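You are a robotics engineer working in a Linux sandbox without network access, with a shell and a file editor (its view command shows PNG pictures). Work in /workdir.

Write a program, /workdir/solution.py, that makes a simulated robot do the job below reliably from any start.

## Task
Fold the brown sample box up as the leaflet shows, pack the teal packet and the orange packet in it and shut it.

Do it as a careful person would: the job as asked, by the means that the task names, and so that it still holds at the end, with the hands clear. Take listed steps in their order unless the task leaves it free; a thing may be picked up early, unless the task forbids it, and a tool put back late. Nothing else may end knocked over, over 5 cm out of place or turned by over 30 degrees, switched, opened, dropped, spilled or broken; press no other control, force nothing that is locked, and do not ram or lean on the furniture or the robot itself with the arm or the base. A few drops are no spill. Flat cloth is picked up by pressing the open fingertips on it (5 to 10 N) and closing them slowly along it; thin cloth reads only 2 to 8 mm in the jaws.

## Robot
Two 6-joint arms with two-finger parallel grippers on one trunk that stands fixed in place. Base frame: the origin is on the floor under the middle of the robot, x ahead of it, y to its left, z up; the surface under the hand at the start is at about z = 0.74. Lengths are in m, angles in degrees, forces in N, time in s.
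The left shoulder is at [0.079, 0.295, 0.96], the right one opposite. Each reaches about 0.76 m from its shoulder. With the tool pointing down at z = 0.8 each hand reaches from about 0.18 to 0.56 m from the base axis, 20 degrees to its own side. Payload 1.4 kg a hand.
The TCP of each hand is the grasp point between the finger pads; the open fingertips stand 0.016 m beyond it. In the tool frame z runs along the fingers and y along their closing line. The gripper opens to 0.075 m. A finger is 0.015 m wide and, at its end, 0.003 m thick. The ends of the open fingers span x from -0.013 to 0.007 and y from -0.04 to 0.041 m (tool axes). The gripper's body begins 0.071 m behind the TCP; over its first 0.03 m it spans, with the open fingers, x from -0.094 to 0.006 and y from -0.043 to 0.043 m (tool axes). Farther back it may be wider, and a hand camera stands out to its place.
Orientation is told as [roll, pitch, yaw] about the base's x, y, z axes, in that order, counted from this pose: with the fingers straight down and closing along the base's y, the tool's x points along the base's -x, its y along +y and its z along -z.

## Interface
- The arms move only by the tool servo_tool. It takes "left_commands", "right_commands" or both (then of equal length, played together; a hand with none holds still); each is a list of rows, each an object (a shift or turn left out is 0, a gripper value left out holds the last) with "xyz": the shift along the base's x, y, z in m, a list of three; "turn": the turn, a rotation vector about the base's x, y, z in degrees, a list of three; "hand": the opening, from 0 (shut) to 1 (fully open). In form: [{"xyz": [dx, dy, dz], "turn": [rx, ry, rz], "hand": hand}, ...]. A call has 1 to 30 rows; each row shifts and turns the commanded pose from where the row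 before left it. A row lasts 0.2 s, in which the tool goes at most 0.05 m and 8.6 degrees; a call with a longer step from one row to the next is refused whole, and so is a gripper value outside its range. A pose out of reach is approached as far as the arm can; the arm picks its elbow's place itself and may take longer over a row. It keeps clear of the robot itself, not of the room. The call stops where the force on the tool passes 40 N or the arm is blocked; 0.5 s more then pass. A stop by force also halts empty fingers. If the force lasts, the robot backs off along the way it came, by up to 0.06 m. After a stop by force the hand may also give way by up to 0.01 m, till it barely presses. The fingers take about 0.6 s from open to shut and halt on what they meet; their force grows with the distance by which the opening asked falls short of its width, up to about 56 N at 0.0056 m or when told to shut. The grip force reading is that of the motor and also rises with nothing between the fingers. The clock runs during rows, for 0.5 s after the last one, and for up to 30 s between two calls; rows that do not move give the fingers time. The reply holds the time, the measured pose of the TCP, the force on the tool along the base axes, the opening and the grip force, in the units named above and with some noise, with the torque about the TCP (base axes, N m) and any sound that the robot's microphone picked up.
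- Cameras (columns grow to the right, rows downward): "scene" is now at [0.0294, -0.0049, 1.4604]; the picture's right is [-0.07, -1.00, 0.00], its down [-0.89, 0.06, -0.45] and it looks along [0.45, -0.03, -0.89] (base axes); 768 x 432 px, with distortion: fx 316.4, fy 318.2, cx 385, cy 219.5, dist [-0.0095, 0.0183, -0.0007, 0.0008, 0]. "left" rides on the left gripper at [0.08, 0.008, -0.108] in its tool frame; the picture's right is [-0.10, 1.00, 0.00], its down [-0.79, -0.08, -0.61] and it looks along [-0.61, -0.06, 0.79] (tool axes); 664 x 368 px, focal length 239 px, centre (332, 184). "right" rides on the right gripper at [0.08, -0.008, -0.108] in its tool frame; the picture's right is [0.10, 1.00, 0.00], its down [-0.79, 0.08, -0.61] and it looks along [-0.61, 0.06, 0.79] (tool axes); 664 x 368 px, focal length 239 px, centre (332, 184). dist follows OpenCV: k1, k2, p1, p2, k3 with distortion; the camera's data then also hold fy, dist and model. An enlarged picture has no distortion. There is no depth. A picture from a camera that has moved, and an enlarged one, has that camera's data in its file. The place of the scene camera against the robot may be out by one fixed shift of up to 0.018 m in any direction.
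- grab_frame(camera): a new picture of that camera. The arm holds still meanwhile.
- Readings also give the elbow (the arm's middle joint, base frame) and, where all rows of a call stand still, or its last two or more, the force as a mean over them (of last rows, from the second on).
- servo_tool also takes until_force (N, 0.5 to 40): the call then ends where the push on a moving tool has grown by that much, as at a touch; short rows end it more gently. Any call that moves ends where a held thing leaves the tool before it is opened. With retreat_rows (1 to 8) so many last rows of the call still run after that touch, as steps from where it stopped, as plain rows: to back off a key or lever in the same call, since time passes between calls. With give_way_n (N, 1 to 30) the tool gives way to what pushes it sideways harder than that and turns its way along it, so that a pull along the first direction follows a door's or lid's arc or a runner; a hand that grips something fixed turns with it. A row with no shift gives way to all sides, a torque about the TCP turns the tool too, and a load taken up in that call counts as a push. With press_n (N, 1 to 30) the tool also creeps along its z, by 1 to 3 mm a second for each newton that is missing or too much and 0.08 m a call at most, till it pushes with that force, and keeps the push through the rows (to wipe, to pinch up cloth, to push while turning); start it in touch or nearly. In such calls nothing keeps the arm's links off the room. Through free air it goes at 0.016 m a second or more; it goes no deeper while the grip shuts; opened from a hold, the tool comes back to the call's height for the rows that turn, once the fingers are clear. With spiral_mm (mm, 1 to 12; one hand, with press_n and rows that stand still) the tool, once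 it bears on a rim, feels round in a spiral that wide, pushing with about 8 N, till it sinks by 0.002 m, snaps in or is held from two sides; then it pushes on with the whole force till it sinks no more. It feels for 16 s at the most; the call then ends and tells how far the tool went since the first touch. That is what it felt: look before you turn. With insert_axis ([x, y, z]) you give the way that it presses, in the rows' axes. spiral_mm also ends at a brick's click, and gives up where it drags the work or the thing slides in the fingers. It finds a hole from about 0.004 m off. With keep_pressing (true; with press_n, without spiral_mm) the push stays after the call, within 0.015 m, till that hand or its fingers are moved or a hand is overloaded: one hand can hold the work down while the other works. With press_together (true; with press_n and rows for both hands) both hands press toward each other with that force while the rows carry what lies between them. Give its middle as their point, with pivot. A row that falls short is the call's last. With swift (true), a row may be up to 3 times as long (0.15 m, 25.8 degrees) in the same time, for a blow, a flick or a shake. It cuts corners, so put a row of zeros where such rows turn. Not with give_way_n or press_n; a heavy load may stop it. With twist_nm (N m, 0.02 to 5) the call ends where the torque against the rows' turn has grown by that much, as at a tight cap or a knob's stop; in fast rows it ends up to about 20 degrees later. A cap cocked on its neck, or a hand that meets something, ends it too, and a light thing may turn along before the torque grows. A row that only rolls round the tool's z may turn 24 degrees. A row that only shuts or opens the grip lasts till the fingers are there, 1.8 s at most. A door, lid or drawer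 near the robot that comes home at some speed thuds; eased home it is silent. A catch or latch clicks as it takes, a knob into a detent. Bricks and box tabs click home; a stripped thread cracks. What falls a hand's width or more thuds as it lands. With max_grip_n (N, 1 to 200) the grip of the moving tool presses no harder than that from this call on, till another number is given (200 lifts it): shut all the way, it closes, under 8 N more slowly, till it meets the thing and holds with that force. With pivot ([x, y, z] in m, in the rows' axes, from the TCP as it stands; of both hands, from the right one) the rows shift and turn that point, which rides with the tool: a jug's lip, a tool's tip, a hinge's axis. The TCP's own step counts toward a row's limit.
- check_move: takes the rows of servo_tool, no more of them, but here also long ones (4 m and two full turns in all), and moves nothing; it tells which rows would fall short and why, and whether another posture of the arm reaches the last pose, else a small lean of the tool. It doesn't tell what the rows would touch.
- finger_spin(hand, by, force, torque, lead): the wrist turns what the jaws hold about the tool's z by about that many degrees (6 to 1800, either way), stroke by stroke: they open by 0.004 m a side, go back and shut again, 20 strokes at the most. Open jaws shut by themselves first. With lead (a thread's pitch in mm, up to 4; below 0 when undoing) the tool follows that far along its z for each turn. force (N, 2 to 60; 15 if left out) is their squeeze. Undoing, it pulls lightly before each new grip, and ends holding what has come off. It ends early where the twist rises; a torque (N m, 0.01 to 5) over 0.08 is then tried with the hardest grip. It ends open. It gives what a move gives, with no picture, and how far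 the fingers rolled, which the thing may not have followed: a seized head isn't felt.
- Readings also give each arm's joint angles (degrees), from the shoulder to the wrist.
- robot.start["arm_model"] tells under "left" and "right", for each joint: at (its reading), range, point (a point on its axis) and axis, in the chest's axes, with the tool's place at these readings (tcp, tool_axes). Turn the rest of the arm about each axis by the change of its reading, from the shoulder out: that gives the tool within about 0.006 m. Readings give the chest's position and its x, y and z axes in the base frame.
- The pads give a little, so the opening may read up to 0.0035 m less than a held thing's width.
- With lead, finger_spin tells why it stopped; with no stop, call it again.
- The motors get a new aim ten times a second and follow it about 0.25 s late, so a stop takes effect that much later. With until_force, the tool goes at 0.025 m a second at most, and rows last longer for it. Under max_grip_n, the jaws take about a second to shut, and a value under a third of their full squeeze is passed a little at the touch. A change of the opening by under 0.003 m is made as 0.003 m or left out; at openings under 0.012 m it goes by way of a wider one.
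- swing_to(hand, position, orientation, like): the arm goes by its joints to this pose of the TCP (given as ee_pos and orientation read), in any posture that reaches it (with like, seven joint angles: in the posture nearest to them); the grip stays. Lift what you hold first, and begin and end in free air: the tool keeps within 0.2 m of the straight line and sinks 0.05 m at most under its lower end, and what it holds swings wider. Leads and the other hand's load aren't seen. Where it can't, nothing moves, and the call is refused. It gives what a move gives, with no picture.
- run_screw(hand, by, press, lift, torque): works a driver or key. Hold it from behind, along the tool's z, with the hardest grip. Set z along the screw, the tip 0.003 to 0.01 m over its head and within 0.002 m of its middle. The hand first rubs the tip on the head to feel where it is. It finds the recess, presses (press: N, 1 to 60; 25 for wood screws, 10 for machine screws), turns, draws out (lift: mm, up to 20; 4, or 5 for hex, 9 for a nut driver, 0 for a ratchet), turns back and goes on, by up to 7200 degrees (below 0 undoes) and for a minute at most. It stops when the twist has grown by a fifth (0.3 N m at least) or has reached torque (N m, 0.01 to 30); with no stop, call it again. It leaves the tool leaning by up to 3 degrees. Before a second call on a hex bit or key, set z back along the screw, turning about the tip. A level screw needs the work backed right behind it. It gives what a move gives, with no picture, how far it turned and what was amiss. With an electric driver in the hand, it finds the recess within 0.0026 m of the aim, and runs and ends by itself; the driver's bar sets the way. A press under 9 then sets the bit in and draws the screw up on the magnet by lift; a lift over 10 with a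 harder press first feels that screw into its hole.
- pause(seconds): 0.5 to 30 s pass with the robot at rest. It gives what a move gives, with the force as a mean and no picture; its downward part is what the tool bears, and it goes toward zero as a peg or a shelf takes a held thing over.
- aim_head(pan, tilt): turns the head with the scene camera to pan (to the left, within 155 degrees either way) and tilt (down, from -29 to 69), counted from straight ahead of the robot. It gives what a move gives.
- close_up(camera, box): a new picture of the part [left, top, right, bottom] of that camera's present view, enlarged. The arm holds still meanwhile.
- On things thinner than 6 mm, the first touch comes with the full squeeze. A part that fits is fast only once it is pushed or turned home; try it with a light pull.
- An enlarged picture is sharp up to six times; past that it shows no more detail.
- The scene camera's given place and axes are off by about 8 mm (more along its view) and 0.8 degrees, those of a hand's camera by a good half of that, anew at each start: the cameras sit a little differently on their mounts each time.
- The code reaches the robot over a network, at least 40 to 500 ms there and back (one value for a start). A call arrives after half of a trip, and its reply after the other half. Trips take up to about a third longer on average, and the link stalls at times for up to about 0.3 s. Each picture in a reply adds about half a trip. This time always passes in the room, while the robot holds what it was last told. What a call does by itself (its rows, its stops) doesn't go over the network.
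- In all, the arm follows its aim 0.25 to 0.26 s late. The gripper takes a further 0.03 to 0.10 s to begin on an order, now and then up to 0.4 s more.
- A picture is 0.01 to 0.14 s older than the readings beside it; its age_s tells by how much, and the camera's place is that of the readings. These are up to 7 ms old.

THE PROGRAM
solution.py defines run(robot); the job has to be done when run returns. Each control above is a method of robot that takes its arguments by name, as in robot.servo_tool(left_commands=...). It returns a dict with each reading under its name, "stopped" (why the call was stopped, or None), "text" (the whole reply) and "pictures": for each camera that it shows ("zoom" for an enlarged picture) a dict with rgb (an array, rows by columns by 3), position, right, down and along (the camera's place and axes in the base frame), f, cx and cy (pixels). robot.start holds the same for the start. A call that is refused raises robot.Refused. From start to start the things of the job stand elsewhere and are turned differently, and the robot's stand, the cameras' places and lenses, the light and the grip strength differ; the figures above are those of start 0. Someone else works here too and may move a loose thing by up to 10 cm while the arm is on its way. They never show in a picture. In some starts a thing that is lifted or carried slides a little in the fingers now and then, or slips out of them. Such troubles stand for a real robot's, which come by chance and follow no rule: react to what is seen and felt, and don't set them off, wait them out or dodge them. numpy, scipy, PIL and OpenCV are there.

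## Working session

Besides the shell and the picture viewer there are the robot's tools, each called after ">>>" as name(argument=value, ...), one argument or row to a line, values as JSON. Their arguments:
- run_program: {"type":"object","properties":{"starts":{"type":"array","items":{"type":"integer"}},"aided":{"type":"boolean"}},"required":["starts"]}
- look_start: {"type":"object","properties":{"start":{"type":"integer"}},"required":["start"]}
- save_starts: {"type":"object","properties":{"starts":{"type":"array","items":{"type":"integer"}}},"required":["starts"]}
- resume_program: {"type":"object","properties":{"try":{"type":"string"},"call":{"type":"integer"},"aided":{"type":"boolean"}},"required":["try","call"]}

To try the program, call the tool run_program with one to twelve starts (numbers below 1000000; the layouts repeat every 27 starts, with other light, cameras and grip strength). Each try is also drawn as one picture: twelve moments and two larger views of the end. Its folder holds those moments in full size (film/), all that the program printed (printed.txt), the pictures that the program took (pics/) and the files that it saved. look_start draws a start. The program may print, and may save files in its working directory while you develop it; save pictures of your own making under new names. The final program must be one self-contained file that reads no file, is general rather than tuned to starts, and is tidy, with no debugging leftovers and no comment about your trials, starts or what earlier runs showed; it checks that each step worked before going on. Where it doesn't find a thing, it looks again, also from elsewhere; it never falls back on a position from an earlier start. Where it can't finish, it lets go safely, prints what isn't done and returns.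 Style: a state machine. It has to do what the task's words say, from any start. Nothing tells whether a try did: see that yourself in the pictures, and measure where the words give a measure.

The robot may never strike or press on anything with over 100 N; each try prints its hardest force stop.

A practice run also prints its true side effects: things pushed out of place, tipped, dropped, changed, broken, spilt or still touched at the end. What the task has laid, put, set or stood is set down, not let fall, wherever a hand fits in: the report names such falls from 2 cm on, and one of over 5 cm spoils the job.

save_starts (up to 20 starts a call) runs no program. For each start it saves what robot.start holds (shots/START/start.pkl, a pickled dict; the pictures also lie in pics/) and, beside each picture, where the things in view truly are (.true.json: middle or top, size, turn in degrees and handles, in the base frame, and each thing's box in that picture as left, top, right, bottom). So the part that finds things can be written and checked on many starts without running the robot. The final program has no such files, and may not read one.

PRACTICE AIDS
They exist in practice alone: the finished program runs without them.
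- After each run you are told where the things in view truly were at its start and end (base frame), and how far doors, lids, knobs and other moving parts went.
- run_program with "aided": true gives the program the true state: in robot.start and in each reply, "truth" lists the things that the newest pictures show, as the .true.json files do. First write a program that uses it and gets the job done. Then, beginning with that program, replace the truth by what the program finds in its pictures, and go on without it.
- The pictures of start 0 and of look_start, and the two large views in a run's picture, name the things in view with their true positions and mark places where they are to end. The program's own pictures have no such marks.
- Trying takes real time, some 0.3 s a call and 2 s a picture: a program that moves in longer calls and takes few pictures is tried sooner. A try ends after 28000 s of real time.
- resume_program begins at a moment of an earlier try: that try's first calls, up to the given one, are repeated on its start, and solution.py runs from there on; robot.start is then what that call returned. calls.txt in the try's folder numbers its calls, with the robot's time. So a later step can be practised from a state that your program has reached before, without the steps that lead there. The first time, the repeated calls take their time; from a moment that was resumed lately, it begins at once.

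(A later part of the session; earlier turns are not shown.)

```bash
cd /workdir; cat src/e_find.py; cat dev/harness.py; cat dev/off.py; cat dev/build.py
```

```text
# ---------------------------------------------------------------- finding things

CELL = 4 * MM
MAP_X, MAP_Y = np.arange(0.0, 1.1, CELL), np.arange(-0.6, 0.7, CELL)
MAP = np.dstack([*np.meshgrid(MAP_X, MAP_Y, indexing="ij"), np.full((len(MAP_X), len(MAP_Y)), TABLE)])
PACKET = np.array([48, 75, 18]) * MM
PACKET_CORNERS = np.array(list(itertools.product((-0.5, 0.5), repeat=3))) * PACKET
PACKET_DOTS = np.array(list(itertools.product(*(steps(-h, h, 10 * MM) for h in PACKET / 2))))
COLOURS = ("teal", "orange")


def from_above(view, layer):
    """A layer of the view drawn on the map of the table's plane, and where the view shows that plane."""
    pixels = view.project(MAP.reshape(-1, 3))[0].reshape(*MAP.shape[:2], 2)
    return view.read(layer, pixels), view.shows(pixels) & (view.read(view.screen, pixels) > 5)


def brown_places(carton, view, turns, reach=2.0):
    """For each of these turns of the carton, how well and where within reach it covers the brown of the view best."""
    card, shown = from_above(view, view.card)
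    margin, found = 90, []
    padded = cv2.copyMakeBorder(np.float32((card - 0.5) * shown), *[margin] * 4, cv2.BORDER_CONSTANT)
    near = np.linalg.norm((MAP - carton.pose.p)[..., :2], axis=2) < reach
    for angle in turns:
        turned = carton.moved(Pose.about(carton.pose.p, UP, angle))
        shape = np.zeros((2 * margin + 1,) * 2, np.float32)
        for name in NAMES:
            shadow = view.onto(view.project(turned.corners([name]))[0], TABLE) - carton.pose.p
            cv2.fillPoly(shape, [np.int32(np.round(shadow[:, 1::-1] / CELL + margin))], 1.0)
        match = cv2.matchTemplate(padded, 2 * shape - cv2.dilate(shape, np.ones((11, 11))), cv2.TM_CCORR)
        cell = np.unravel_index(np.where(near, match, -np.inf).argmax(), match.shape)
        found.append((match[cell], turned.moved(Pose((MAP[cell] - carton.pose.p) * [1, 1, 0]))))
    return [place for _, place in sorted(found, key=lambda pair: -pair[0])]


def brown_guesses(carton, view):
    """Where in the whole view the carton may lie, one guess for each way round."""
    places = brown_places(carton, view, range(0, 360, 4))
    return [places[0], next(place for place in places if place.pose.apart(places[0].pose)[1] > 90)]


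def scanned(carton, views, name, doubt):
    """The carton with this crease at the angle that the views bear out best.

    The narrow top of the front wall is taken to be bent as much as the inner wall.
    """
    names = [name] if name == "front" and "inner" in doubt else carried_by(name)

    def bent(angle):
        return carton.bent(dict.fromkeys(["top", name] if name == "inner" else [name], angle))

    def rate(angle):
        shown = evidence(bent(angle), views, names=names, slack=2.5)
        return shown - min(0.7 * ((angle - carton.angles[name]) / doubt[name]) ** 2, 3.0)

    return bent(max(range(-8, 117, 3), key=rate))


def measured(expected, views, doubt):
    """The best fit of a carton that is expected so; the first view is that of the scene camera."""
    doubt = {"shift": (0.015, 0.015, 0), "turn": (0, 0, 6), "drift": 1.0, **doubt}
    creases = [name for name in HINGES if doubt.get(name, 0) > 4]

    def fit_from(guess):
        fit = Fit(Fit(guess, views[:1], doubt, (14, 9, 6, 4)).carton, views, doubt, (10, 7, 4, 3))
        guess = Carton(fit.carton.pose, expected.angles)
        for name in creases:
            guess = scanned(guess, views, name, doubt)
        return Fit(guess, views, {**doubt, **dict.fromkeys(creases, 4)}, (7, 5, 3, 2, 1.5, 1.5))

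    fits = [fit_from(expected)]
    guess = brown_places(fits[0].carton, views[0], range(-32, 33, 4), 0.14)[0]
    if np.dot(guess.pose.apart(fits[0].carton.pose), [100, 0.1]) > 1:
        fits.append(fit_from(guess))
    return max(fits, key=lambda fit: fit.evidence)


def table_corner(view, carton):
    """The x of the table's front edge and the y of its right edge, from where its light top ends."""
    light = from_above(view, view.tint[..., 0])[0]
    middle = carton.at(0, 0)

    def edge(strip, places, low, high):
        rise = np.percentile(strip[4:] - strip[:-4], 60, axis=1)
        rise = np.where((places[2:-2] > low) & (places[2:-2] < high), np.maximum(rise, 0), 0)
        near = np.abs(np.arange(len(rise)) - rise.argmax()) < 5
        return np.average(places[2:-2][near], weights=rise[near] ** 2 + 1e-9)

    right = edge(light[(MAP_X > 0.32) & (MAP_X < 0.5)].T, MAP_Y, middle[1] - 0.45, middle[1])
    front = edge(light[:, (MAP_Y > right) & (MAP_Y < 0.3)], MAP_X, 0.1, middle[0])
    return front, right


def other_things(view, corner, known):
    """Points on all that stands on the table besides the known bodies, taken as half as tall as it looks long."""
    tint, shown = from_above(view, view.tint)
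    light = np.uint8(np.clip(tint[..., 0] * 45, 0, 255))
    odd = np.abs(np.float32(light) - cv2.medianBlur(light, 31)) > 0.33 * 45
    odd |= np.linalg.norm(tint[..., 1:], axis=2) > 0.3
    covered = np.zeros(odd.shape, np.uint8)
    for body in known:
        flat = view.onto(view.project(body)[0], TABLE)
        cv2.fillConvexPoly(covered, cv2.convexHull(np.int32((flat - MAP[0, 0])[:, 1::-1] / CELL)), 1)
    odd &= shown & (cv2.dilate(covered, np.ones((9, 9))) == 0)
    odd &= (MAP[..., 0] > corner[0] + 0.03) & (MAP[..., 1] > corner[1] + 0.02)
    odd = cv2.morphologyEx(np.uint8(odd), cv2.MORPH_CLOSE, np.ones((9, 9)))
    points = [np.zeros((0, 3))]
    for contour in cv2.findContours(odd, cv2.RETR_EXTERNAL, cv2.CHAIN_APPROX_NONE)[0]:
        rim = MAP[contour[::3, 0, 1], contour[::3, 0, 0]]
        if cv2.contourArea(contour) > 20:
            away = np.linalg.norm((rim - view.position)[:, :2], axis=1)
            height = np.clip(np.ptp(rim[:, 0]) * (view.position[2] - TABLE) / away.min() / 2, 0.04, 0.35)
            points += [rim[away < away.min() + 0.15] + z * UP for z in steps(0.01, height, 0.025)]
    points = np.vstack(points)
    return points[points[:, 0] < 0.9]


def packet_mask(view, colour):
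    red, yellow = view.tint[..., 1], view.tint[..., 2]
    mask = (red < -0.4) & (np.abs(yellow) < 0.2) if colour == "teal" else (red > 0.47) & (yellow > 0.4)
    return cv2.medianBlur(np.uint8(mask & (view.screen > 5)), 3)


def boxed_at(view, colour, carton):
    """The middle, on the carton's base, of what shows of a packet between its walls, or None."""
    pixels = np.argwhere(packet_mask(view, colour))[:, ::-1]
    top = view.onto(pixels, TABLE + 2 * HALF + PACKET[2])
    local = carton.pose.inverse()(top)
    inside = (np.abs(local[:, :2]) < [68 * MM, 58 * MM]).all(1)
    sight = view.position - top[inside]
    area = (view.project(top[inside])[1] ** 3 / sight[:, 2]).sum() / view.f.prod()
    return local[inside].mean(0) if area > 0.4 * PACKET[0] * PACKET[1] else None


def find_packet(view, colour, floor=TABLE):
    """The pose of a packet that lies flat at that height, from the outline of its colour, or None."""
    mask = cv2.morphologyEx(packet_mask(view, colour), cv2.MORPH_CLOSE, np.ones((5, 5)))
    ways = np.array([toward(a)[:2] for a in range(0, 360, 10)])
    best = (2.0 * MM, None)
    for contour in cv2.findContours(mask, cv2.RETR_EXTERNAL, cv2.CHAIN_APPROX_NONE)[0]:
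        rim = np.float64(contour[:, 0])
        flat = view.onto(rim, floor + PACKET[2])
        area = cv2.contourArea(cv2.convexHull(np.float32(flat[:, :2]))) / (PACKET[0] * PACKET[1])
        if not 0.6 < area < 2.2 or not view.shows(rim, 1).all():
            continue
        extent = (rim @ ways.T).max(0) + 0.5
        scale = view.project(flat.mean(0))[1][0] / view.f[0]

        def lying(x):
            return Pose([x[0], x[1], floor + PACKET[2] / 2], turn(UP, x[2]))

        def misfit(x):
            return ((view.project(lying(x)(PACKET_CORNERS))[0] @ ways.T).max(0) - extent) * scale - x[3]

        for yaw in (0, 60, 120):
            fit = least_squares(misfit, [*flat.mean(0)[:2], yaw, 0], x_scale=[MM, MM, 1, MM], loss="soft_l1", f_scale=MM)
            error = np.abs(fit.fun).mean() + max(0.0, abs(fit.x[3]) - 2 * MM - scale) / 2
            if error < best[0]:
                best = (error, lying(fit.x))
    return best[1]


# ======================= dev harness
import pickle, sys, types, base64, zlib, traceback, io, time
Arm.drift=np.zeros(6)
_print=print;LOGF=[None]
def print(*a,loud=False,**k):
    if LOGF[0]: _print(*a,file=LOGF[0],flush=True)
    if loud or not LOGF[0]: _print(*a,**k)
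np.set_printoptions(precision=3, suppress=True, linewidth=220)
TN={'side+':'right side','side-':'left side','front ear+':'right front ear','front ear-':'left front ear','back ear+':'right back ear','back ear-':'left back ear','front':'front wall','top':'wall top','inner':'inner wall','back':'back wall','lid':'lid','flap':'lid flap','wing+':'right lid wing','wing-':'left lid wing'}
SHORT={n:''.join(w[0] for w in n.rstrip('+-').split())+(n[-1] if n[-1] in '+-' else '') for n in HINGES};SHORT['flap']='fl'
_m=types.ModuleType('sol');sys.modules['sol']=_m
for _k,_v in list(globals().items()):
    if isinstance(_v,type) and _v.__module__==Pose.__module__ and _k!='Pose': _v.__module__='sol';setattr(_m,_k,_v)
Pose.__module__='sol';_m.Pose=Pose
def _getstate(v): return {k:x for k,x in v.__dict__.items() if k not in('tint','card','layers')}
def _setstate(v,d):
    v.__dict__.update(d)
    pic={'rgb':v.rgb,'right':v.R[:,0],'down':v.R[:,1],'along':v.R[:,2],'position':v.position,'f':v.f[0],'fy':v.f[1],'cx':v.middle[0]+.5,'cy':v.middle[1]+.5}
    w=View(pic,v.grey);v.tint,v.card,v.layers=w.tint,w.card,w.layers
View.__getstate__=_getstate;View.__setstate__=_setstate
class Spy:
    def __init__(s,robot,n=0,truth=None):
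        s.robot,s.n,s.truth,s.start,s.Refused=robot,n,truth or {},robot.start,robot.Refused;s.fresh=set();s.last=robot.start;s.see(robot.start)
    def see(s,r):
        if 'truth' in r: s.fresh=set()
        for o in r.get('truth',[]): k=o['name'].replace('brown sample box ','');s.truth[k]=o;s.fresh.add(k)
    def __getattr__(s,name):
        def f(**a):
            r=getattr(s.robot,name)(**a);s.n+=1;s.see(r)
            if 'left_ee_pos' in r: s.last=r
            extra=[l for l in r['text'].split('\n') if any(w in l.lower() for w in('sound','click','thud','reach','short','stop','heard')) and 'stops so far' not in l]
            if r['stopped'] or extra: print('   !!',s.n,name,[e[:70] for e in extra] or r['stopped'])
            return r
        return f
def true_carton(spy,guess):
    T=spy.truth
    if 'brown sample box' not in T: return guess
    ang={n:T[t]['now'] if t in T else guess.angles[n] for n,t in TN.items()}
    b=T['brown sample box'];A=[np.zeros(3)];B=[np.array(b['centre'])];a=[];bb=[]
    for n in('side+','side-','front','back'):
        if TN[n] in spy.fresh:
            o=T[TN[n]];A.append(PANELS[n].pivot);B.append(np.array(o['pivot']));a.append(PANELS[n].axis*.08);bb.append(np.array(o['axis'])*.08)
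    if len(A)<3: return Carton.lying(*b['centre'][:2],b['yaw'],ang)
    A,B=np.array(A),np.array(B)
    R=Rotation.align_vectors(np.vstack([B-B.mean(0),bb]),np.vstack([A-A.mean(0),a]))[0].as_matrix()
    p=B.mean(0)-R@A.mean(0)
    if b['tilt']<.7 and p[2]<.7425: return Carton.lying(*p[:2],heading(R[:,0]),ang)
    return Carton(Pose(p,R),ang)
def tell(c): return f"({c.pose.p[0]*1e3:.0f},{c.pose.p[1]*1e3:.0f}) yaw {c.yaw:.1f} "+(f'tilt {c.tilt:.0f} ' if c.tilt>.5 else '')+' '.join(f'{SHORT[n]}={a:.0f}' for n,a in c.angles.items() if abs(a)>1.5 and not(c.angles['inner']>93 and n[0] in 'sfti' and n!='flap' or c.angles['back']>25 and 'ear' in n))
JOB=[None]
def T(): return tell(true_carton(JOB[0].rig.robot,JOB[0].carton)) if JOB[0].rig.robot.truth else ''
def say(*a): print(f' [{JOB[0].rig.robot.n}]',*a)
def after(cls,name,f):
    old=getattr(cls,name)
    def new(self,*a,**k):
        r=old(self,*a,**k);f(self,r,*a,**k);return r
    new.__name__=name;setattr(cls,name,new)
_take=Bench.take
def take(s,r,*a,**k): say('pinch',r.arm.name,r.name,r.choice);return _take(s,r,*a,**k)
Bench.take=take
_carry=Bench.carry
def carry(s,goal,*a): say('carry to',goal.pose.p[:2],round(goal.yaw));_carry(s,goal,*a)
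Bench.carry=carry
after(Rig,'wait',lambda s,r,t:t>1 and say('held',t,T()))
after(Rig,'squeeze',lambda s,r,arm,o,f:say('squeezed',o,arm.width,s.robot.last[arm.name+'_grip_force'],[round(true_carton(s.robot,JOB[0].carton).angles[n],1) for n in('front','top','inner')]))
after(Rig,'insist',lambda s,r,arm,p,*a,**k:say('insist',((arm.pose.p-p[-1].p)@JOB[0].carton.pose.R/MM).round(),'lead',round(np.linalg.norm(arm.goal.p-p[-1].p)/MM),T()))
def _cal_done(c):
    v=c.state*c.DOUBT
    print('  cal',len(c.sightings),'L',v[:6].round(1),(v[6:9]*1e3).round(1),'R',v[12:18].round(1),(v[18:21]*1e3).round(1),'head',(v[24:27]*1e3).round(1),'miss',np.linalg.norm(c.misfit(c.state)[33:].reshape(-1,6),axis=1).round(1))
CAL=[None]
after(Job,'calibrate',lambda s,r:(_cal_done(CAL[0]),say('blank',tell(s.carton),'| T',T()),pickle.dump((CAL[0].sightings,CAL[0].state,true_carton(s.rig.robot,s.carton)),open('cal.pkl','wb'))))
def hands(job):
    for a in job.rig.arms:
        print('    ',a.name[0],'err',((a.pose.p-a.goal.p)*1e3).round(1),np.degrees(twist_of(a.pose.R@a.goal.R.T)).round(1),'w',a.width,'F',job.rig.robot.last[a.name+'_contact_force'])
def diff(c,t,names=()):
    d=(c.pose.p-t.pose.p)*1e3
    return f'{d[0]:.1f} {d[1]:.1f} {wrap(c.yaw-t.yaw):.1f}'+(f' TILT {c.tilt:.0f}/{t.tilt:.0f}' if abs(c.tilt-t.tilt)>2 else '')+''.join(f' {SHORT[n]}={c.angles[n]:.0f}/{t.angles[n]:.0f}' for n in HINGES if n in names or abs(c.angles[n]-t.angles[n])>3.5)
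_measure=Job.measure
def measure(job,views,doubt):
    spy=job.rig.robot;t=true_carton(spy,job.carton);e=job.carton
    pickle.dump((views,e,(doubt,),{'locked':job.locked,'held':[bool(h) for h in job.held.values()]},t,set(spy.fresh)),open(f'obs_{spy.n:04d}.pkl','wb'))
    fit=_measure(job,views,doubt);d=fit.carton.pose.apart(e.pose)
    tips=' '.join(v.arm.name[0]+str(((v.arm.chain(v.joints+v.arm.errors+q)[3].p-v.arm.chain(v.joints+v.arm.errors)[3].p)*1e3).round().astype(int)).replace(' ',',') for v,q in zip(views[1:],fit.drifts[1:]) if np.abs(q).max()>.05)
    if spy.truth: print(f' [{spy.n}] look m={fit.match:.2f}/{fit.count:.0f} moved {d[0]*1e3:.0f},{d[1]:.0f} err',diff(fit.carton,t,[n for n in doubt if doubt[n]>3]),tips)
    else: print(f' [{spy.n}] look m={fit.match:.2f}/{fit.count:.0f} moved {d[0]*1e3:.0f},{d[1]:.0f}',tell(fit.carton),tips)
    return fit
Job.measure=measure
_cal=Calibration.__init__
def cal_init(s,rig,carton):
    _cal(s,rig,carton);CAL[0]=s
Calibration.__init__=cal_init
TRUE0=[None]
def save(job,label):
    spy=job.rig.robot;job.rig.robot=None;ov=job.overview
    if ov is not None:
        job.overview=types.SimpleNamespace(**{k:getattr(ov,k) for k in('camera','position','R','f','middle','size')})
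    pickle.dump((job,label,spy.n,spy.truth),open(f'ck_{spy.n:04d}_{label}.pkl','wb'));job.rig.robot=spy;job.overview=ov
    print(f"=== {spy.n} t={spy.last['time_s']:.0f} real={time.time()-T0:.0f} {label}",T())
def load(robot):
    job,label,n,truth=pickle.loads(zlib.decompress(base64.b64decode(min(RESUME,key=lambda r:abs(r[0]-robot.start['time_s']))[1])));job.rig.robot=Spy(robot,n,truth)
    ov=View.__new__(View);ov.__dict__.update(job.overview.__dict__);job.overview=ov
    fresh=Job(robot)
    for k,v in fresh.__dict__.items(): job.__dict__.setdefault(k,v)
    for k,v in fresh.rig.__dict__.items(): job.rig.__dict__.setdefault(k,v)
    return job,label
T0=time.time()
def run(robot):
    LOGF[0]=open('log.txt','w')
    if RESUME: job,label=load(robot);state=getattr(job,GOTO or label)
    else: job=Job(Spy(robot));state=job.survey
    JOB[0]=job;trail=[];troubles=0
    try:
        while state:
            name=state.__name__
            def spied():
                try: return state()
                except Trouble as e:
                    print(f'TROUBLE [{job.rig.robot.n}] {name}:',str(e)[:150],[f.name for f in traceback.extract_tb(sys.exc_info()[2])][2:],loud=True);hands(job);raise
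            spied.__name__=name
            state=job.step(spied)
            if name!='decide': trail.append(name)
            if state!=job.decide: save(job,state.__name__ if state else 'end')
            troubles+=state==job.recover
            if state and state.__name__==STOP or troubles>MAXT: break
    except Exception:
        e=sys.exc_info();print('CRASH',repr(e[1])[:200],[f'{f.name}:{f.lineno}' for f in traceback.extract_tb(e[2])][1:],loud=True);hands(job)
    t=job.rig.robot.truth
    if t: print('TRUE',[t[TN[n]]['now'] for n in('front','top','inner','back','lid','flap')],[(job.carton.pose.inverse()(t[c+' packet']['centre'])/MM).round().tolist() for c in COLOURS],loud=True)
    print('END',job.rig.robot.n,f'real={time.time()-T0:.0f}',' '.join(f'{k}x{n}' if n>1 else k for k,n in[(k,len(list(g))) for k,g in itertools.groupby(trail)]),'|',tell(job.carton),'gape',round(job.carton.gape,1),loud=True)
_settle=Rig.settle
def settle(rig,arm,within=1.0*MM):
    HIST.clear();_settle(rig,arm,within);d,a=arm.pose.apart(arm.goal)
    if d>within+2.5*MM or len(HIST)>5:
        print(f'   ?? settle {arm.name} left {d*1e3:.1f}mm {a:.1f}deg',(arm.joints-arm.wanted).round(1),'elbow',arm.wanted[2].round())
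        for h in HIST: print('      hist',*h)
HIST=[]
_ll=Arm.learn_lag
def learn_lag(arm):
    HIST.append((round(arm.pose.apart(arm.goal)[0]*1e3,1),'err',(arm.joints-arm.wanted).round(1)[1:4],'lag',(arm.solve(arm.aim,True)-arm.joints).round(1)[1:4],'way',arm.way.round(1)[1:4]));_ll(arm)
Arm.learn_lag=learn_lag
Rig.settle=settle
"""offline: whole program + harness, with checkpoints"""
import glob,pickle,sys,json,time
for f in sorted(glob.glob('/workdir/src/*.py')): exec(compile(open(f).read(),f,'exec'))
MAXT=3;RESUME=GOTO=STOP=None
exec(compile(open('/workdir/dev/harness.py').read(),'harness','exec'))
st0=pickle.load(open('/workdir/shots/0/start.pkl','rb'));L,Rt=Arm('left',st0),Arm('right',st0)
def ck(f): return pickle.load(open(glob.glob('/workdir/runs/'+f+'*')[0],'rb'))[0]
def obs(f): return pickle.load(open(glob.glob('/workdir/runs/'+f+'*')[0],'rb'))
def draw(carton,view,col=(0,255,0),im=None,k=1):
    if im is None: im=cv2.resize(view.rgb[...,::-1].copy(),None,fx=k,fy=k)
    o=Outline(carton,view)
    for p,n,t,a,b,fr in zip(o.pixels,o.normal,o.tangent,o.inner,o.outer,o.free):
        for d in {a,b}:
            q=(p+n*d+.5)*k-.5
            cv2.line(im,tuple(np.int32((q-t*1.5)*16)),tuple(np.int32((q+t*1.5)*16)),col if fr else (255,255,0),1,cv2.LINE_AA,4)
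    return im
def mont(ims,cols,f='/workdir/pics/m.png',size=None):
    size=size or ims[0].shape[1::-1]
    ims=[cv2.resize(i,size,interpolation=cv2.INTER_AREA) for i in ims];ims+=[np.zeros_like(ims[0])]*(-len(ims)%cols)
    cv2.imwrite(f,np.vstack([np.hstack(ims[k:k+cols]) for k in range(0,len(ims),cols)]))
def posed(arm,pose,w=PINCHED):
    a=Arm(arm.name,st0);a.joints=a.wanted=a.joints_for(pose);a.pose=pose;a.width=a.opening=w;return a
def bodies(arm,pose,w=PINCHED): return np.vstack(arm.bodies(arm.joints_for(pose),w))
def fmt(r): return '   --    ' if r[0] is None else f'{r[1]:5.2f} '+str(r[0].choice).replace(' ','')
def cyl(x,y,r=.028,h=.055): return np.array([[x+r*np.cos(a),y+r*np.sin(a),TABLE+z] for a in np.arange(0,6.28,.5) for z in(.01,.03,h)])
def fix(views):
    for v in views:
        v.play=np.zeros((6,6))
        if v.arm:
            a=v.arm;a.__dict__.setdefault('drift',np.zeros(6));a.joints=v.joints;a.pose=a.pose_of(a.joints);v.play=a.play_of(v.position)
    return views
#!/usr/bin/env python3
"""build.py [final] [truth] [ck=FILE] [goto=STATE] [stop=STATE] [x=EXTRA.py]"""
import sys,glob,base64,zlib
a=dict((x.split('=')+[True])[:2] for x in sys.argv[1:])
s=''.join(open(f).read() for f in sorted(glob.glob('/workdir/src/*.py')))
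if 'final' not in a:
    r=[]
    for c in a['ck'].split(',') if 'ck' in a else []:
        d,n=c.split('/');d=glob.glob(f'/workdir/runs/{d}*')[0];f=glob.glob(f'{d}/ck_{int(n):04d}*')[-1]
        t=[float(l.split()[1]) for l in open(d+'/calls.txt') if l.split()[0]==n][0];print(f,t)
        r.append((t,base64.b64encode(zlib.compress(open(f,'rb').read())).decode()))
    s+=f"\nMAXT={a.get('maxt',3)}\nRESUME={r!r}\nGOTO={a.get('goto')!r}\nSTOP={a.get('stop')!r}\n"+open('/workdir/dev/harness.py').read()
    if 'x' in a: s+='\n'+open(a['x']).read()
compile(s,'solution.py','exec');open('/workdir/solution.py','w').write(s)
```

```bash
cd /workdir; cat src/d_vision.py
```

```text
# ---------------------------------------------------------------- seeing

def edge_marks(spacing=7 * MM):
    """Points along the blank's edges: panel, place, direction, outward normal, hinge or -1."""
    marks = []

    def add(index, a, b, inside, hinge=-1, skip=()):
        length = np.linalg.norm(b - a)
        along = (b - a) / length
        out = np.cross(along, UP)
        out *= np.sign(out @ ((a + b) / 2 - inside))
        count = int(round(length / spacing))
        for k in range(count):
            p = a + (b - a) * (k + 0.5) / count
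            if not any(child.covers((p + out * MM)[None])[0] for child in skip):
                marks.append((index, p, along, out, hinge))

    for index, (name, panel) in enumerate(PANELS.items()):
        children = [p for p in PANELS.values() if p.parent == name]
        middle = panel.outline.mean(0)
        for a, b in zip(panel.outline, panel.outline[1:]):
            if name != "base":
                add(index, a, b, middle, skip=children)
        if name != "base":
            add(index, panel.outline[-1], panel.outline[0], middle, index)
    for slot in SLOTS:
        for a, b in ((slot[0], slot[1]), (slot[2], slot[3])):
            add(0, a, b, (a + b) - slot.mean(0))
    return [np.array(column) for column in zip(*marks)]


MARK_PANEL, MARK_PLACE, MARK_ALONG, MARK_OUT, MARK_HINGE = edge_marks()
MARK_PARENT = np.array([NAMES.index(PANELS[NAMES[i]].parent or "base") for i in MARK_PANEL])
MOVED_BY = np.array([[NAMES[i] in carried_by(name) for name in HINGES] for i in MARK_PANEL])
CHANCE = 0.17
DRIFT = np.array([0.4, 0.5, 0.8, 0.5, 0.45, 0.55])


def step(x, at, width):
    return 0.5 + 0.5 * np.tanh((x - at) / width)


def tints(rgb, blur=0.8):
    """Log brightness, red over green and green over blue."""
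    logs = np.log(cv2.GaussianBlur(np.float32(rgb), (0, 0), blur) + 4.0)
    return np.dstack([logs.mean(2), logs[..., 0] - logs[..., 1], logs[..., 1] - logs[..., 2]])


def grey_of(tint, guess):
    """The tint that grey things have in a picture, or the guess where it shows too few of them."""
    pixels = tint[::4, ::4].reshape(-1, 3)
    pixels = pixels[(pixels[:, 0] > np.percentile(pixels[:, 0], 90) - 0.9) & (pixels[:, 0] < 5.45), 1:]
    grey = np.array(guess)
    for reach in (0.22, 0.16, 0.12):
        near = pixels[np.linalg.norm(pixels - grey, axis=1) < reach]
        if len(near) < 0.08 * len(pixels):
            return np.array(guess)
        grey = np.median(near, axis=0)
    return grey


class View:
    """A picture with its camera, whose axes are the picture's right, down and along."""

    def __init__(self, picture, grey=(0.0, 0.05)):
        self.rgb = np.asarray(picture["rgb"])
        given = np.column_stack([picture["right"], picture["down"], picture["along"]])
        self.place(Pose(picture["position"], Rotation.from_matrix(given).as_matrix()))
        self.f = np.array([picture["f"], picture.get("fy", picture["f"])], float)
        self.middle = np.array([picture["cx"], picture["cy"]], float) - 0.5
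        self.size = np.array(self.rgb.shape[1::-1])
        if "dist" in picture:
            K = np.array([[self.f[0], 0, self.middle[0]], [0, self.f[1], self.middle[1]], [0, 0, 1]])
            self.rgb = cv2.undistort(self.rgb, K, np.array(picture["dist"], float))
        tint = tints(self.rgb)
        self.grey = grey_of(tint, grey)
        self.tint = tint - np.float32([0, *self.grey])
        red, yellow = cv2.GaussianBlur(self.tint[..., 1:], (0, 0), 0.8).transpose(2, 0, 1)
        self.card = np.float32(step(yellow, 0.2, 0.07) * step(red, 0.06, 0.05) * (1 - step(red, 0.6, 0.08)))
        self.layers = np.dstack([self.tint, self.card])
        self.screen = np.full(self.card.shape, 9.0, np.float32)
        self.play = np.zeros((6, 6))

    def place(self, camera):
        self.camera, self.position, self.R = camera, camera.p, camera.R

    def sway(self, drift):
        """Move the camera from its place by the play that it has with this drift of its arm's joints."""
        motion = self.play @ drift
        self.position, self.R = self.camera.p + motion[:3], twist(motion[3:]) @ self.camera.R

    def hide_behind(self, bodies):
        """Note what these convex bodies, each a set of points, cover."""
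        seen = [self.project(body) for body in bodies]
        seen = [(pixels[depth > 0.01], depth[depth > 0.01].min()) for pixels, depth in seen if (depth > 0.01).sum() > 3]
        for pixels, depth in sorted(seen, key=lambda pair: -pair[1]):
            cv2.fillConvexPoly(self.screen, cv2.convexHull(np.int32(pixels)), float(depth))
        self.screen = cv2.erode(self.screen, np.ones((7, 7)))

    def project(self, points):
        local = (np.atleast_2d(points) - self.position) @ self.R
        depth = np.maximum(local[:, 2], 1e-3)
        return self.middle + self.f * local[:, :2] / depth[:, None], local[:, 2]

    def rays(self, pixels):
        pixels = np.atleast_2d(pixels)
        return np.column_stack([(pixels - self.middle) / self.f, np.ones(len(pixels))]) @ self.R.T

    def onto(self, pixels, height):
        rays = self.rays(pixels)
        return self.position + rays * ((height - self.position[2]) / rays[:, 2])[:, None]

    def shows(self, pixels, rim=3):
        return ((pixels > rim) & (pixels < self.size - 1 - rim)).all(-1)

    def read(self, layer, pixels):
        flat = np.float32(np.clip(pixels, -9e3, 9e3)).reshape(len(pixels), -1, 2)
        values = cv2.remap(layer, flat[..., 0], flat[..., 1], cv2.INTER_LINEAR, borderMode=cv2.BORDER_REPLICATE)
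        return values.reshape(pixels.shape[:-1] + layer.shape[2:])


def first_hits(frames, eye, rays, skip=None, rim=0.0):
    """How far along each ray (1 = its full length) it first meets a panel."""
    nearest = np.full(len(rays), np.inf)
    for index, name in enumerate(NAMES):
        frame = frames[name]
        start, way = (eye - frame.p) @ frame.R, rays @ frame.R
        reach = -start[2] / np.where(np.abs(way[:, 2]) < 1e-9, 1e-9, way[:, 2])
        hit = (reach > 0) & PANELS[name].covers(start + way * reach[:, None], rim)
        if skip is not None:
            hit &= (skip != index).all(0)
        nearest = np.where(hit, np.minimum(nearest, reach), nearest)
    return nearest


class Outline:
    """The edges of a carton that a view should show, with how each should look."""

    def __init__(self, carton, view, wanted=None):
        frames = carton.frames
        R = np.array([frames[n].R for n in NAMES])[MARK_PANEL]
        shift = np.array([frames[n].p for n in NAMES])[MARK_PANEL]
        place = np.einsum("nij,nj->ni", R, MARK_PLACE) + shift
        bend = np.array([0.0] + [carton.angles[n] for n in HINGES])[MARK_PANEL]
        crease = MARK_HINGE >= 0
        pixels, depth = view.project(place)
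        keep = view.shows(pixels) & (depth > 0.03) & (depth < view.read(view.screen, pixels))
        keep &= ~crease | (bend > 25)
        if wanted is not None:
            keep &= wanted
        ids = np.flatnonzero(keep)
        skip = np.array([MARK_PANEL[ids], np.where(crease[ids], MARK_PARENT[ids], -1)])
        lifted = place[ids] - view.position
        ids = ids[first_hits(frames, view.position, lifted, skip, 1.2 * MM) > 1 - 2.5 * MM / depth[ids]]

        R, place, pixels, crease = R[ids], place[ids], pixels[ids], crease[ids]
        along, out = np.einsum("nij,nj->ni", R, MARK_ALONG[ids]), np.einsum("nij,nj->ni", R, MARK_OUT[ids])
        sight = view.position - place
        face = R[:, :, 2] * np.sign((R[:, :, 2] * sight).sum(1))[:, None]
        tangent = view.project(place + along * MM)[0] - pixels
        scale = view.f[0] * MM / depth[ids]
        self.length = np.linalg.norm(tangent, axis=1)
        tangent /= self.length[:, None] + 1e-9
        normal = tangent[:, ::-1] * [1, -1]

        def across(offset):
            return ((view.project(place + offset)[0] - pixels) * normal).sum(1)

        normal *= np.where(across(out * MM) < 0, -1, 1)[:, None]
        near, far = across(face * HALF), across(-face * HALF)
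        beyond = view.rays(pixels + normal * (np.maximum(4 * scale, 3))[:, None])
        self.free = np.isinf(first_hits(frames, view.position, beyond, rim=MM))
        self.inner = np.where(crease & self.free, 1.5 * scale, near)
        self.outer = np.where(crease, self.inner, np.maximum(near, far))
        self.weight = np.where(crease & ~self.free, 0.4, 1.0) * np.minimum(self.length / scale * 1.5, 1)
        self.ids, self.place, self.pixels, self.depth = ids, place, pixels, depth[ids]
        self.tangent, self.normal, self.scale = tangent, normal, scale

    def likeness(self, view, offsets):
        """How much (0 to 1) the picture looks like each edge, when shifted across itself by the offsets."""
        def strip(shift):
            across = (offsets[None] + shift[:, None])[..., None, None] * self.normal[:, None, None]
            sideways = np.array([-1.0, -0.5, 0.0, 0.5, 1.0])[:, None] * (self.tangent * np.minimum(
                2.5 * self.length, 6)[:, None])[:, None, None]
            return view.read(view.layers, self.pixels[:, None, None] + across + sideways).mean(2)

        def contrast(a, b):
            change = np.linalg.norm((a - b)[..., :3] * [1, 1.5, 1.5], axis=-1)
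            return change ** 2 / (change ** 2 + 0.2 ** 2)

        inside, outside = strip(self.inner - 3), strip(self.outer + 3)
        edge = (contrast(strip(self.inner - 1), strip(self.inner + 1))
                + contrast(strip(self.outer - 1), strip(self.outer + 1))) / 2
        card = np.maximum(inside[..., 3], 0.15)
        return card * np.where(self.free[:, None], (0.15 + 0.85 * edge) * (1 - 0.85 * outside[..., 3]),
                               edge * (0.5 + 0.5 * outside[..., 3]))

    def pull(self, view, reach):
        """For each edge the shift (pixels) to its likeliest place within about reach, and the trust in it."""
        count = int(np.ceil(2.5 * reach / 0.75))
        offsets = np.arange(-count, count + 1) * 0.75
        like = self.likeness(view, offsets)
        shown = view.shows(self.pixels[:, None] + offsets[None, :, None] * self.normal[:, None])
        odds = like ** 3 * shown * np.exp(-0.5 * (offsets / reach) ** 2)
        total = odds.sum(1) + 1e-9
        shift = odds @ offsets / total
        spread = odds @ offsets ** 2 / total - shift ** 2
        return shift, self.weight * total / (total + 0.1) * reach ** 2 / (reach ** 2 + spread)

    def slopes(self, view):
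        """Pixels across each edge per metre that its point moves in the room."""
        local = (self.place - view.position) @ view.R
        g = self.normal * view.f / self.depth[:, None]
        return np.column_stack([g, -(g * local[:, :2]).sum(1) / self.depth]) @ view.R.T


def agreement(carton, views, names=NAMES, slack=1.5):
    """The mean likeness of the edges that should show, and their number."""
    wanted = np.isin(MARK_PANEL, [NAMES.index(n) for n in names])
    total = count = 0.0
    for view in views:
        outline = Outline(carton, view, wanted)
        if len(outline.ids):
            like = outline.likeness(view, np.linspace(-slack, slack, 1 + 2 * int(np.ceil(slack)))).max(1)
            total += like @ outline.weight
            count += outline.weight.sum()
    return total / (count + 1e-6), count


def evidence(carton, views, **options):
    """How much more the carton's edges look like edges than they would by chance."""
    match, count = agreement(carton, views, **options)
    return (match - CHANCE) * count


class Fit:
    """A carton whose edges are fitted to views, coarsely first, with the drift of each view's arm.

    doubt gives the standard error of the first guess: "shift" (m) and "turn" (degrees) along the
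    room's axes, degrees under a crease's name, and "drift" as a share of the usual one.
    """

    def __init__(self, first, views, doubt, reaches=(8, 6, 4, 3, 2, 1.5, 1.5)):
        sigma = np.concatenate([np.broadcast_to(doubt.get("shift", 0.0), 3),
                                np.radians(np.broadcast_to(doubt.get("turn", 0.0), 3)),
                                np.radians([doubt.get(n, 0.0) for n in HINGES]),
                                np.tile(DRIFT * doubt.get("drift", 0.0), len(views))]) + 1e-7
        own, state = 6 + len(HINGES), np.zeros(len(sigma))
        self.carton, self.views, self.drifts = first, views, np.zeros((len(views), 6))
        for reach in reaches:
            H, g = np.diag(sigma ** -2.0), -state / sigma ** 2
            for k, view in enumerate(self.swayed()):
                outline = Outline(self.carton, view)
                if len(outline.ids):
                    shift, trust = outline.pull(view, reach)
                    J, used = self.slopes(outline, view), np.r_[:own, own + 6 * k:own + 6 * k + 6]
                    weight = trust / (2.0 + 0.3 * reach ** 2)
                    H[np.ix_(used, used)] += J.T @ (J * weight[:, None])
                    g[used] += J.T @ (shift * weight)
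            state = state + np.linalg.solve(H, g)
            self.carton = Carton(Pose(first.pose.p + state[:3], twist(state[3:6]) @ first.pose.R),
                                 {n: first.angles[n] + np.degrees(a) for n, a in zip(HINGES, state[6:])})
            self.drifts = state[own:].reshape(-1, 6)
        self.covariance = np.linalg.inv(H)
        self.match, self.count = agreement(self.carton, self.swayed())
        self.evidence = (self.match - CHANCE) * self.count

    def swayed(self):
        for view, drift in zip(self.views, self.drifts):
            view.sway(drift)
        return self.views

    def slopes(self, outline, view):
        """Pixels across each edge for a change of the carton's pose, of each crease and of the camera's drift."""
        slope = outline.slopes(view)
        creases = [(np.cross(axis, outline.place - pivot) * slope).sum(1) for pivot, axis in map(self.carton.hinge, HINGES)]
        return np.hstack([slope, np.cross(outline.place - self.carton.pose.p, slope),
                          np.transpose(creases) * MOVED_BY[outline.ids],
                          -np.hstack([slope, np.cross(outline.place - view.position, slope)]) @ view.play])
```

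```bash
cd /workdir; for s in 37 36; do echo "#### $s"; awk '/=== .* pack/{f=1} f' runs/074_start$s/log.txt | head -60 | cut -c1-220; done; cat runs/074_start37/printed.txt | tail -20 | cut -c1-300
```

```text
#### 37
=== 776 t=1514 real=1898 pack (377,-73) yaw -30.2 b=34 l=38 fl=53 w+=100 w-=99
 [783] carry to [ 0.38  -0.068] -150
 [783] pinch right side+ (23, 0, -15, 1)
 [788] look m=0.55/470 moved 0,0 err 7.3 1.7 0.7 w-=104/99 r[-1,-2,,0]
 [805] look m=0.47/249 moved 4,0 err 8.8 0.4 0.8 w-=104/99 r[2,3,0]
 [829] look m=0.50/292 moved 1,1 err 8.3 0.9 0.0 w-=104/99 l[0,2,1]
 [845] look m=0.53/311 moved 6,2 err 8.6 0.5 -0.0 w-=104/99 l[-1,-1,-1]
=== 848 t=1634 real=2028 pack (368,-67) yaw -149.0 b=35 l=36 fl=53 w+=100 w-=99
   !! 869 servo_tool ['stopped in row 9 (left hand): the held thing left the tool; the comman']
TROUBLE [870] pack: a move was cut short (stopped in row 9 (left hand): the held thing left the tool; the commanded pose is now the measured one) ['bring', 'travel', 'drive', 'play']
     l err [-0.5  0.2 -0.3] [ 0.2  0.1 -0.1] w 0.0189 F [-2.6, 2.5, -1.3]
     r err [-0.3  0.2  0.6] [-0.4 -0.  -0. ] w 0.0749 F [-0.6, 0.7, -1.1]
pack: a move was cut short (stopped in row 9 (left hand): the held thing left the tool; the commanded pose is now the measured one)
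=== 870 t=1668 real=2056 recover (368,-67) yaw -148.9 b=35 l=36 fl=53 w+=100 w-=99
 [880] look m=0.54/712 moved 0,0 err 8.0 1.2 0.3 l[2,0,0] r[,0,-1,,1]
=== 880 t=1690 real=2081 pack (368,-67) yaw -148.9 b=35 l=36 fl=53 w+=100 w-=99
=== 883 t=1703 real=2091 shut (368,-67) yaw -149.0 b=35 l=36 fl=53 w+=100 w-=99
 [889] look m=0.56/555 moved 0,0 err 7.7 1.1 0.5 l[3,0,0] r[-1,-1,-2]
 [909] look m=0.60/334 moved 18,1 err 7.2 1.2 0.6 b=89/88 l=55/56 l[0,0,2] r[,1,-1,,3]
 [917] insist [-0. -3. -7.] lead 20 (349,-42) yaw -151.4 b=86 l=60 fl=121 w+=100 w-=99
   ?? settle right left 6.9mm 1.6deg [-0.1 -0.4 -0.1 -0.9  0.8  0.1] elbow 124.0
      hist 10.7 err [-1.4 -0.3  1. ] lag [ 0.6  1.  -1.1] way [-1.  1. -1.]
      hist 10.2 err [-1.4 -0.1  0.2] lag [ 2.2  1.  -1.3] way [ 1.  1. -1.]
      hist 8.2 err [-0.7  0.  -0.9] lag [ 2.7  1.  -0.4] way [ 1.  1. -1.]
      hist 7.3 err [-0.5  0.  -1. ] lag [2.6 0.9 1.8] way [1.  0.8 1. ]
      hist 7.1 err [-0.5 -0.1 -0.9] lag [2.5 0.9 2.6] way [1.  0.6 1. ]
      hist 7.2 err [-0.5 -0.1 -0.8] lag [2.5 0.9 2.5] way [1.  0.5 1. ]
      hist 7.1 err [-0.5 -0.1 -0.9] lag [2.5 1.1 2.6] way [1. 1. 1.]
      hist 7.0 err [-0.4 -0.1 -0.9] lag [2.5 1.2 2.6] way [1. 1. 1.]
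 [941] look m=0.64/339 moved 16,3 err 7.9 0.4 0.5 l=87/90 l[,1,-1,-1] r[-2,,0,-1]
=== 941 t=1786 real=2198 press_home (346,-40) yaw -152.7 b=87 l=90 fl=89 w+=100 w-=99
 [946] look m=0.62/233 moved 0,0 err 8.2 0.3 0.5 l[,1,-1,,1]
 [956] look m=0.61/236 moved 0,0 err 8.3 0.3 0.6 l=88/92 l[0,0,0]
=== 956 t=1810 real=2216 finish (346,-40) yaw -152.7 b=87 l=92 fl=88 w+=100 w-=99
 [959] held 3 (346,-40) yaw -152.7 b=87 l=92 fl=88 w+=100 w-=99
 [962] look m=0.64/483 moved 0,0 err 8.0 0.3 0.5 l=88/92 l[1,1,2] r[,1,-1,,1]
=== 964 t=1835 real=2232 end (346,-40) yaw -153.0 b=87 l=92 fl=88 w+=100 w-=99
TRUE [89.5, 80.6, 98.4, 87.4, 92.1, 87.5] [[37.0, 6.0, 11.0], [-25.0, 3.0, 11.0]]
END 964 real=2232 survey calibrate first_sidex3 second_side square_sidex2 turn_earx4 raise_front lock_front raise_back raise_wingx2 square_wing lay_flat square_wing lay_flat bend_flap bend_lid packx2 recover pack shut pr
#### 36
=== 803 t=1524 real=1964 pack (383,-106) yaw -28.6 b=38 l=34 fl=50 w+=103 w-=100
 [810] carry to [ 0.38  -0.106] 150
 [810] pinch right side+ (23, 0, -15, 1)
 [815] look m=0.63/458 moved 0,0 err 3.3 2.8 1.0 w-=103/100 r[1,0,1]
 [825] look m=0.59/424 moved 6,1 err 2.1 3.2 1.0 w-=103/100 r[-1,,3,,0]
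 [825] pinch right side+ (23, -25, -15, -1)
 [831] look m=0.63/410 moved 0,0 err 2.0 3.4 0.9 w-=103/100 r[-1,,3,,3]
 [846] look m=0.65/243 moved 4,1 err 3.7 2.9 0.1 w-=103/100 r[,3,,0,-2]
 [867] look m=0.58/379 moved 0,0 err 3.2 2.8 0.3 w-=103/100 l[0,1,0] r[0,3,0]
 [880] look m=0.60/395 moved 1,0 err 2.9 2.7 0.1 w-=103/100 l[-2,-1,-1] r[0,0,0]
=== 883 t=1653 real=2122 pack (379,-110) yaw 149.0 b=38 l=34 fl=50 w+=103 w-=100
 [908] look m=0.58/415 moved 0,0 err 2.9 3.0 0.2 w-=103/100 l[-3,,0,,0] r[1,3,0]
   ?? settle left left 2.6mm 0.2deg [ 0.2  0.1 -0.  -0.1  0.1  0.2] elbow 49.0
      hist 3.0 err [-1.6  3.3 -3.7] lag [ 2.  -2.7  2. ] way [ 1.  -0.7 -1. ]
      hist 13.2 err [-0.1  3.3 -2.9] lag [ 2.1 -2.8  2.2] way [ 1. -1.  1.]
      hist 13.0 err [ 0.2  1.6 -1. ] lag [ 1.9 -3.4  2.7] way [ 1. -1.  1.]
      hist 4.4 err [-0.   0.8 -0.2] lag [-0.9 -2.2  1.3] way [-1. -1.  1.]
      hist 6.3 err [-0.4 -0.5  0.7] lag [-0.3 -1.2  0.6] way [-0.8 -1.   1. ]
      hist 7.4 err [-0.1  1.1  0.3] lag [0.9 0.2 0.4] way [ 1.  1. -1.]
   ?? settle left left 4.7mm 0.5deg [ 0.   0.2 -1.2  0.8 -0.3  0.3] elbow 46.0
      hist 5.9 err [-0.7  0.1  0.2] lag [ 1.6 -1.3  0.4] way [ 1. -1.  1.]
      hist 6.7 err [-0.6  0.1 -0.2] lag [ 2.2 -1.5  0.6] way [ 1. -1. -1.]
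      hist 6.1 err [-0.4 -0.2  0. ] lag [ 2.4 -1.2  0.4] way [ 1. -1.  1.]
      hist 6.5 err [-0.8  0.6 -0.7] lag [ 2.8 -0.4  1.1] way [1.  1.  0.8]
      hist 5.5 err [-0.1 -0.7  0.3] lag [ 1.5 -0.5  0. ] way [ 1. -1.  1.]
      hist 5.5 err [-0.3 -0.4  0. ] lag [1.5 0.2 0.5] way [ 0.8  1.  -1. ]
      hist 5.1 err [-0.3 -0.3  0.1] lag [1.7 0.5 0.4] way [ 1.   1.  -0.8]
      hist 5.1 err [-0.3 -0.2 -0.1] lag [2.1 0.6 0.6] way [ 1.   1.  -0.6]
 [930] look m=0.60/409 moved 6,1 err 3.1 3.1 0.4 t=82/90 i=98/90 w-=103/100 l[,2,,1,-1]
=== 933 t=1728 real=2204 shut (380,-104) yaw 150.0 s+=91 s-=89 f=89 t=90 i=90 b=37 l=34 fl=50 w+=103 w-=100
 [939] look m=0.62/555 moved 0,0 err 3.0 3.3 0.6 t=82/90 i=98/90 w-=103/100 l[,2,,0,-1] r[2,0,0]
 [960] look m=0.57/389 moved 12,2 err 2.7 3.2 0.6 t=82/90 i=98/90 b=89/90 l=58/56 w-=103/100 l[-1,,2,,3] r[,0,-1,,0]
 [967] insist [ 6.  0. -3.] lead 20 (394,-82) yaw 155.3 s+=91 s-=89 f=89 t=90 i=90 b=89 l=51 fl=124 w+=103 w-=99
 [983] look m=0.67/389 moved 18,2 err 3.1 2.6 0.5 t=82/90 i=98/90 l=87/87 w-=103/99 l[,0,-1,-3] r[2,4,0]
=== 983 t=1794 real=2293 press_home (396,-79) yaw 155.2 s+=91 s-=89 f=89 t=90 i=90 b=87 l=87 fl=91 w+=103 w-=99
 [988] look m=0.67/209 moved 0,0 err 3.2 2.6 0.2 t=82/90 i=98/90 w-=103/99 l[1,0,0] r[1,3,0]
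 [998] look m=0.70/230 moved 0,0 err 3.0 2.4 0.3 t=82/90 i=98/90 l=88/91 w-=103/99 l[-1,,1,-2]
=== 998 t=1813 real=2311 finish (396,-79) yaw 155.2 s+=91 s-=89 f=89 t=90 i=90 b=87 l=91 fl=88 w+=103 w-=99
 [1001] held 3 (396,-79) yaw 155.2 s+=91 s-=89 f=89 t=90 i=90 b=87 l=91 fl=88 w+=103 w-=99
 [1004] look m=0.72/459 moved 0,0 err 3.0 2.3 0.3 t=82/90 i=98/90 l=88/91 w-=103/99 l[,0,-1,,1] r[1,0,0]
=== 1006 t=1836 real=2328 end (396,-79) yaw 155.0 s+=91 s-=89 f=89 t=90 i=90 b=87 l=91 fl=88 w+=103 w-=99
TRUE [89.4, 89.6, 89.6, 87.3, 91.3, 88.1] [[31.0, 12.0, 10.0], [-31.0, 13.0, 10.0]]
END 1006 real=2328 survey calibrate first_sidex4 second_side square_sidex2 turn_earx4 raise_front lock_front raise_back raise_wingx2 square_wing recover lay_flat square_wing lay_flat recover bend_flap bend_lid packx2 shu
TROUBLE [870] pack: a move was cut short (stopped in row 9 (left hand): the held thing left the tool; the commanded pose is now the measured one) ['bring', 'travel', 'drive', 'play']
TRUE [89.5, 80.6, 98.4, 87.4, 92.1, 87.5] [[37.0, 6.0, 11.0], [-25.0, 3.0, 11.0]]
END 964 real=2232 survey calibrate first_sidex3 second_side square_sidex2 turn_earx4 raise_front lock_front raise_back raise_wingx2 square_wing lay_flat square_wing lay_flat bend_flap bend_lid packx2 recover pack shut press_home finish | (354,-40) yaw -152.2 b=90 l=88 fl=90 w+=100 w-=101 gape 1.8
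```

```bash
cd /workdir; sed -n '846,872p' runs/074_start37/calls.txt | cut -c1-260; ls runs/074_start37 | head -80 | tr '\n' ' '; ls runs/074_start37/pics | tail -60 | tr '\n' ' '
```

```text
846 1633.4 s servo_tool
847 1634.4 s servo_tool
848 1634.6 s close_up
849 1635.7 s servo_tool
850 1636.7 s servo_tool
851 1636.9 s close_up
852 1638.2 s servo_tool
853 1645.8 s servo_tool
854 1646.0 s grab_frame
855 1647.1 s servo_tool
856 1648.1 s servo_tool
857 1649.0 s servo_tool
858 1650.0 s servo_tool
859 1650.9 s servo_tool
860 1651.1 s grab_frame
861 1652.2 s servo_tool
862 1653.2 s servo_tool
863 1656.5 s servo_tool
864 1657.9 s servo_tool
865 1658.8 s servo_tool
866 1661.6 s servo_tool
867 1663.1 s servo_tool
868 1664.1 s servo_tool
869 1667.3 s servo_tool
870 1668.2 s servo_tool
871 1669.3 s servo_tool
872 1674.9 s servo_tool
cal.pkl calls.txt ck_0006_calibrate.pkl ck_0050_first_side.pkl ck_0060_first_side.pkl ck_0071_first_side.pkl ck_0093_second_side.pkl ck_0156_square_side.pkl ck_0181_square_side.pkl ck_0219_turn_ear.pkl ck_0241_turn_ear.pkl ck_0264_turn_ear.pkl ck_0304_turn_ear.pkl ck_0346_raise_front.pkl ck_0385_lock_front.pkl ck_0482_raise_back.pkl ck_0525_raise_wing.pkl ck_0547_raise_wing.pkl ck_0584_square_wing.pkl ck_0653_lay_flat.pkl ck_0673_square_wing.pkl ck_0702_lay_flat.pkl ck_0720_bend_flap.pkl ck_0739_bend_lid.pkl ck_0776_pack.pkl ck_0848_pack.pkl ck_0870_recover.pkl ck_0880_pack.pkl ck_0883_shut.pkl ck_0941_press_home.pkl ck_0956_finish.pkl ck_0964_end.pkl film film.png log.txt obs_0060.pkl obs_0071.pkl obs_0076.pkl obs_0093.pkl obs_0098.pkl obs_0112.pkl obs_0117.pkl obs_0131.pkl obs_0135.pkl obs_0153.pkl obs_0156.pkl obs_0161.pkl obs_0181.pkl obs_0186.pkl obs_0197.pkl obs_0202.pkl obs_0219.pkl obs_0224.pkl obs_0241.pkl obs_0246.pkl obs_0264.pkl obs_0269.pkl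 obs_0282.pkl obs_0288.pkl obs_0304.pkl obs_0309.pkl obs_0323.pkl obs_0329.pkl obs_0346.pkl obs_0351.pkl obs_0364.pkl obs_0370.pkl obs_0385.pkl obs_0391.pkl obs_0406.pkl obs_0412.pkl obs_0460.pkl obs_0482.pkl obs_0488.pkl obs_0504.pkl obs_0509.pkl obs_0525.pkl obs_0530.pkl obs_0547.pkl obs_0552.pkl 859_left.json 859_left.png 860_right.json 860_right.png 863_left.json 863_left.png 869_left.json 869_left.png 883_zoom.json 883_zoom.png 884_left.json 884_left.png 885_right.json 885_right.png 899_zoom.json 899_zoom.png 900_left.json 900_left.png 901_right.json 901_right.png 904_zoom.json 904_zoom.png 907_zoom.json 907_zoom.png 910_left.json 910_left.png 916_left.json 916_left.png 929_scene.json 929_scene.png 930_zoom.json 930_zoom.png 931_zoom.json 931_zoom.png 934_zoom.json 934_zoom.png 935_left.json 935_left.png 936_right.json 936_right.png 939_zoom.json 939_zoom.png 943_zoom.json 943_zoom.png 944_left.json 944_left.png 945_right.json 945_right.png 963_zoom.json 963_zoom.png 964_left.json 964_left.png 965_right.json 965_right.png 996_zoom.json 996_zoom.png 997_left.json 997_left.png 998_right.json 998_right.png 
```

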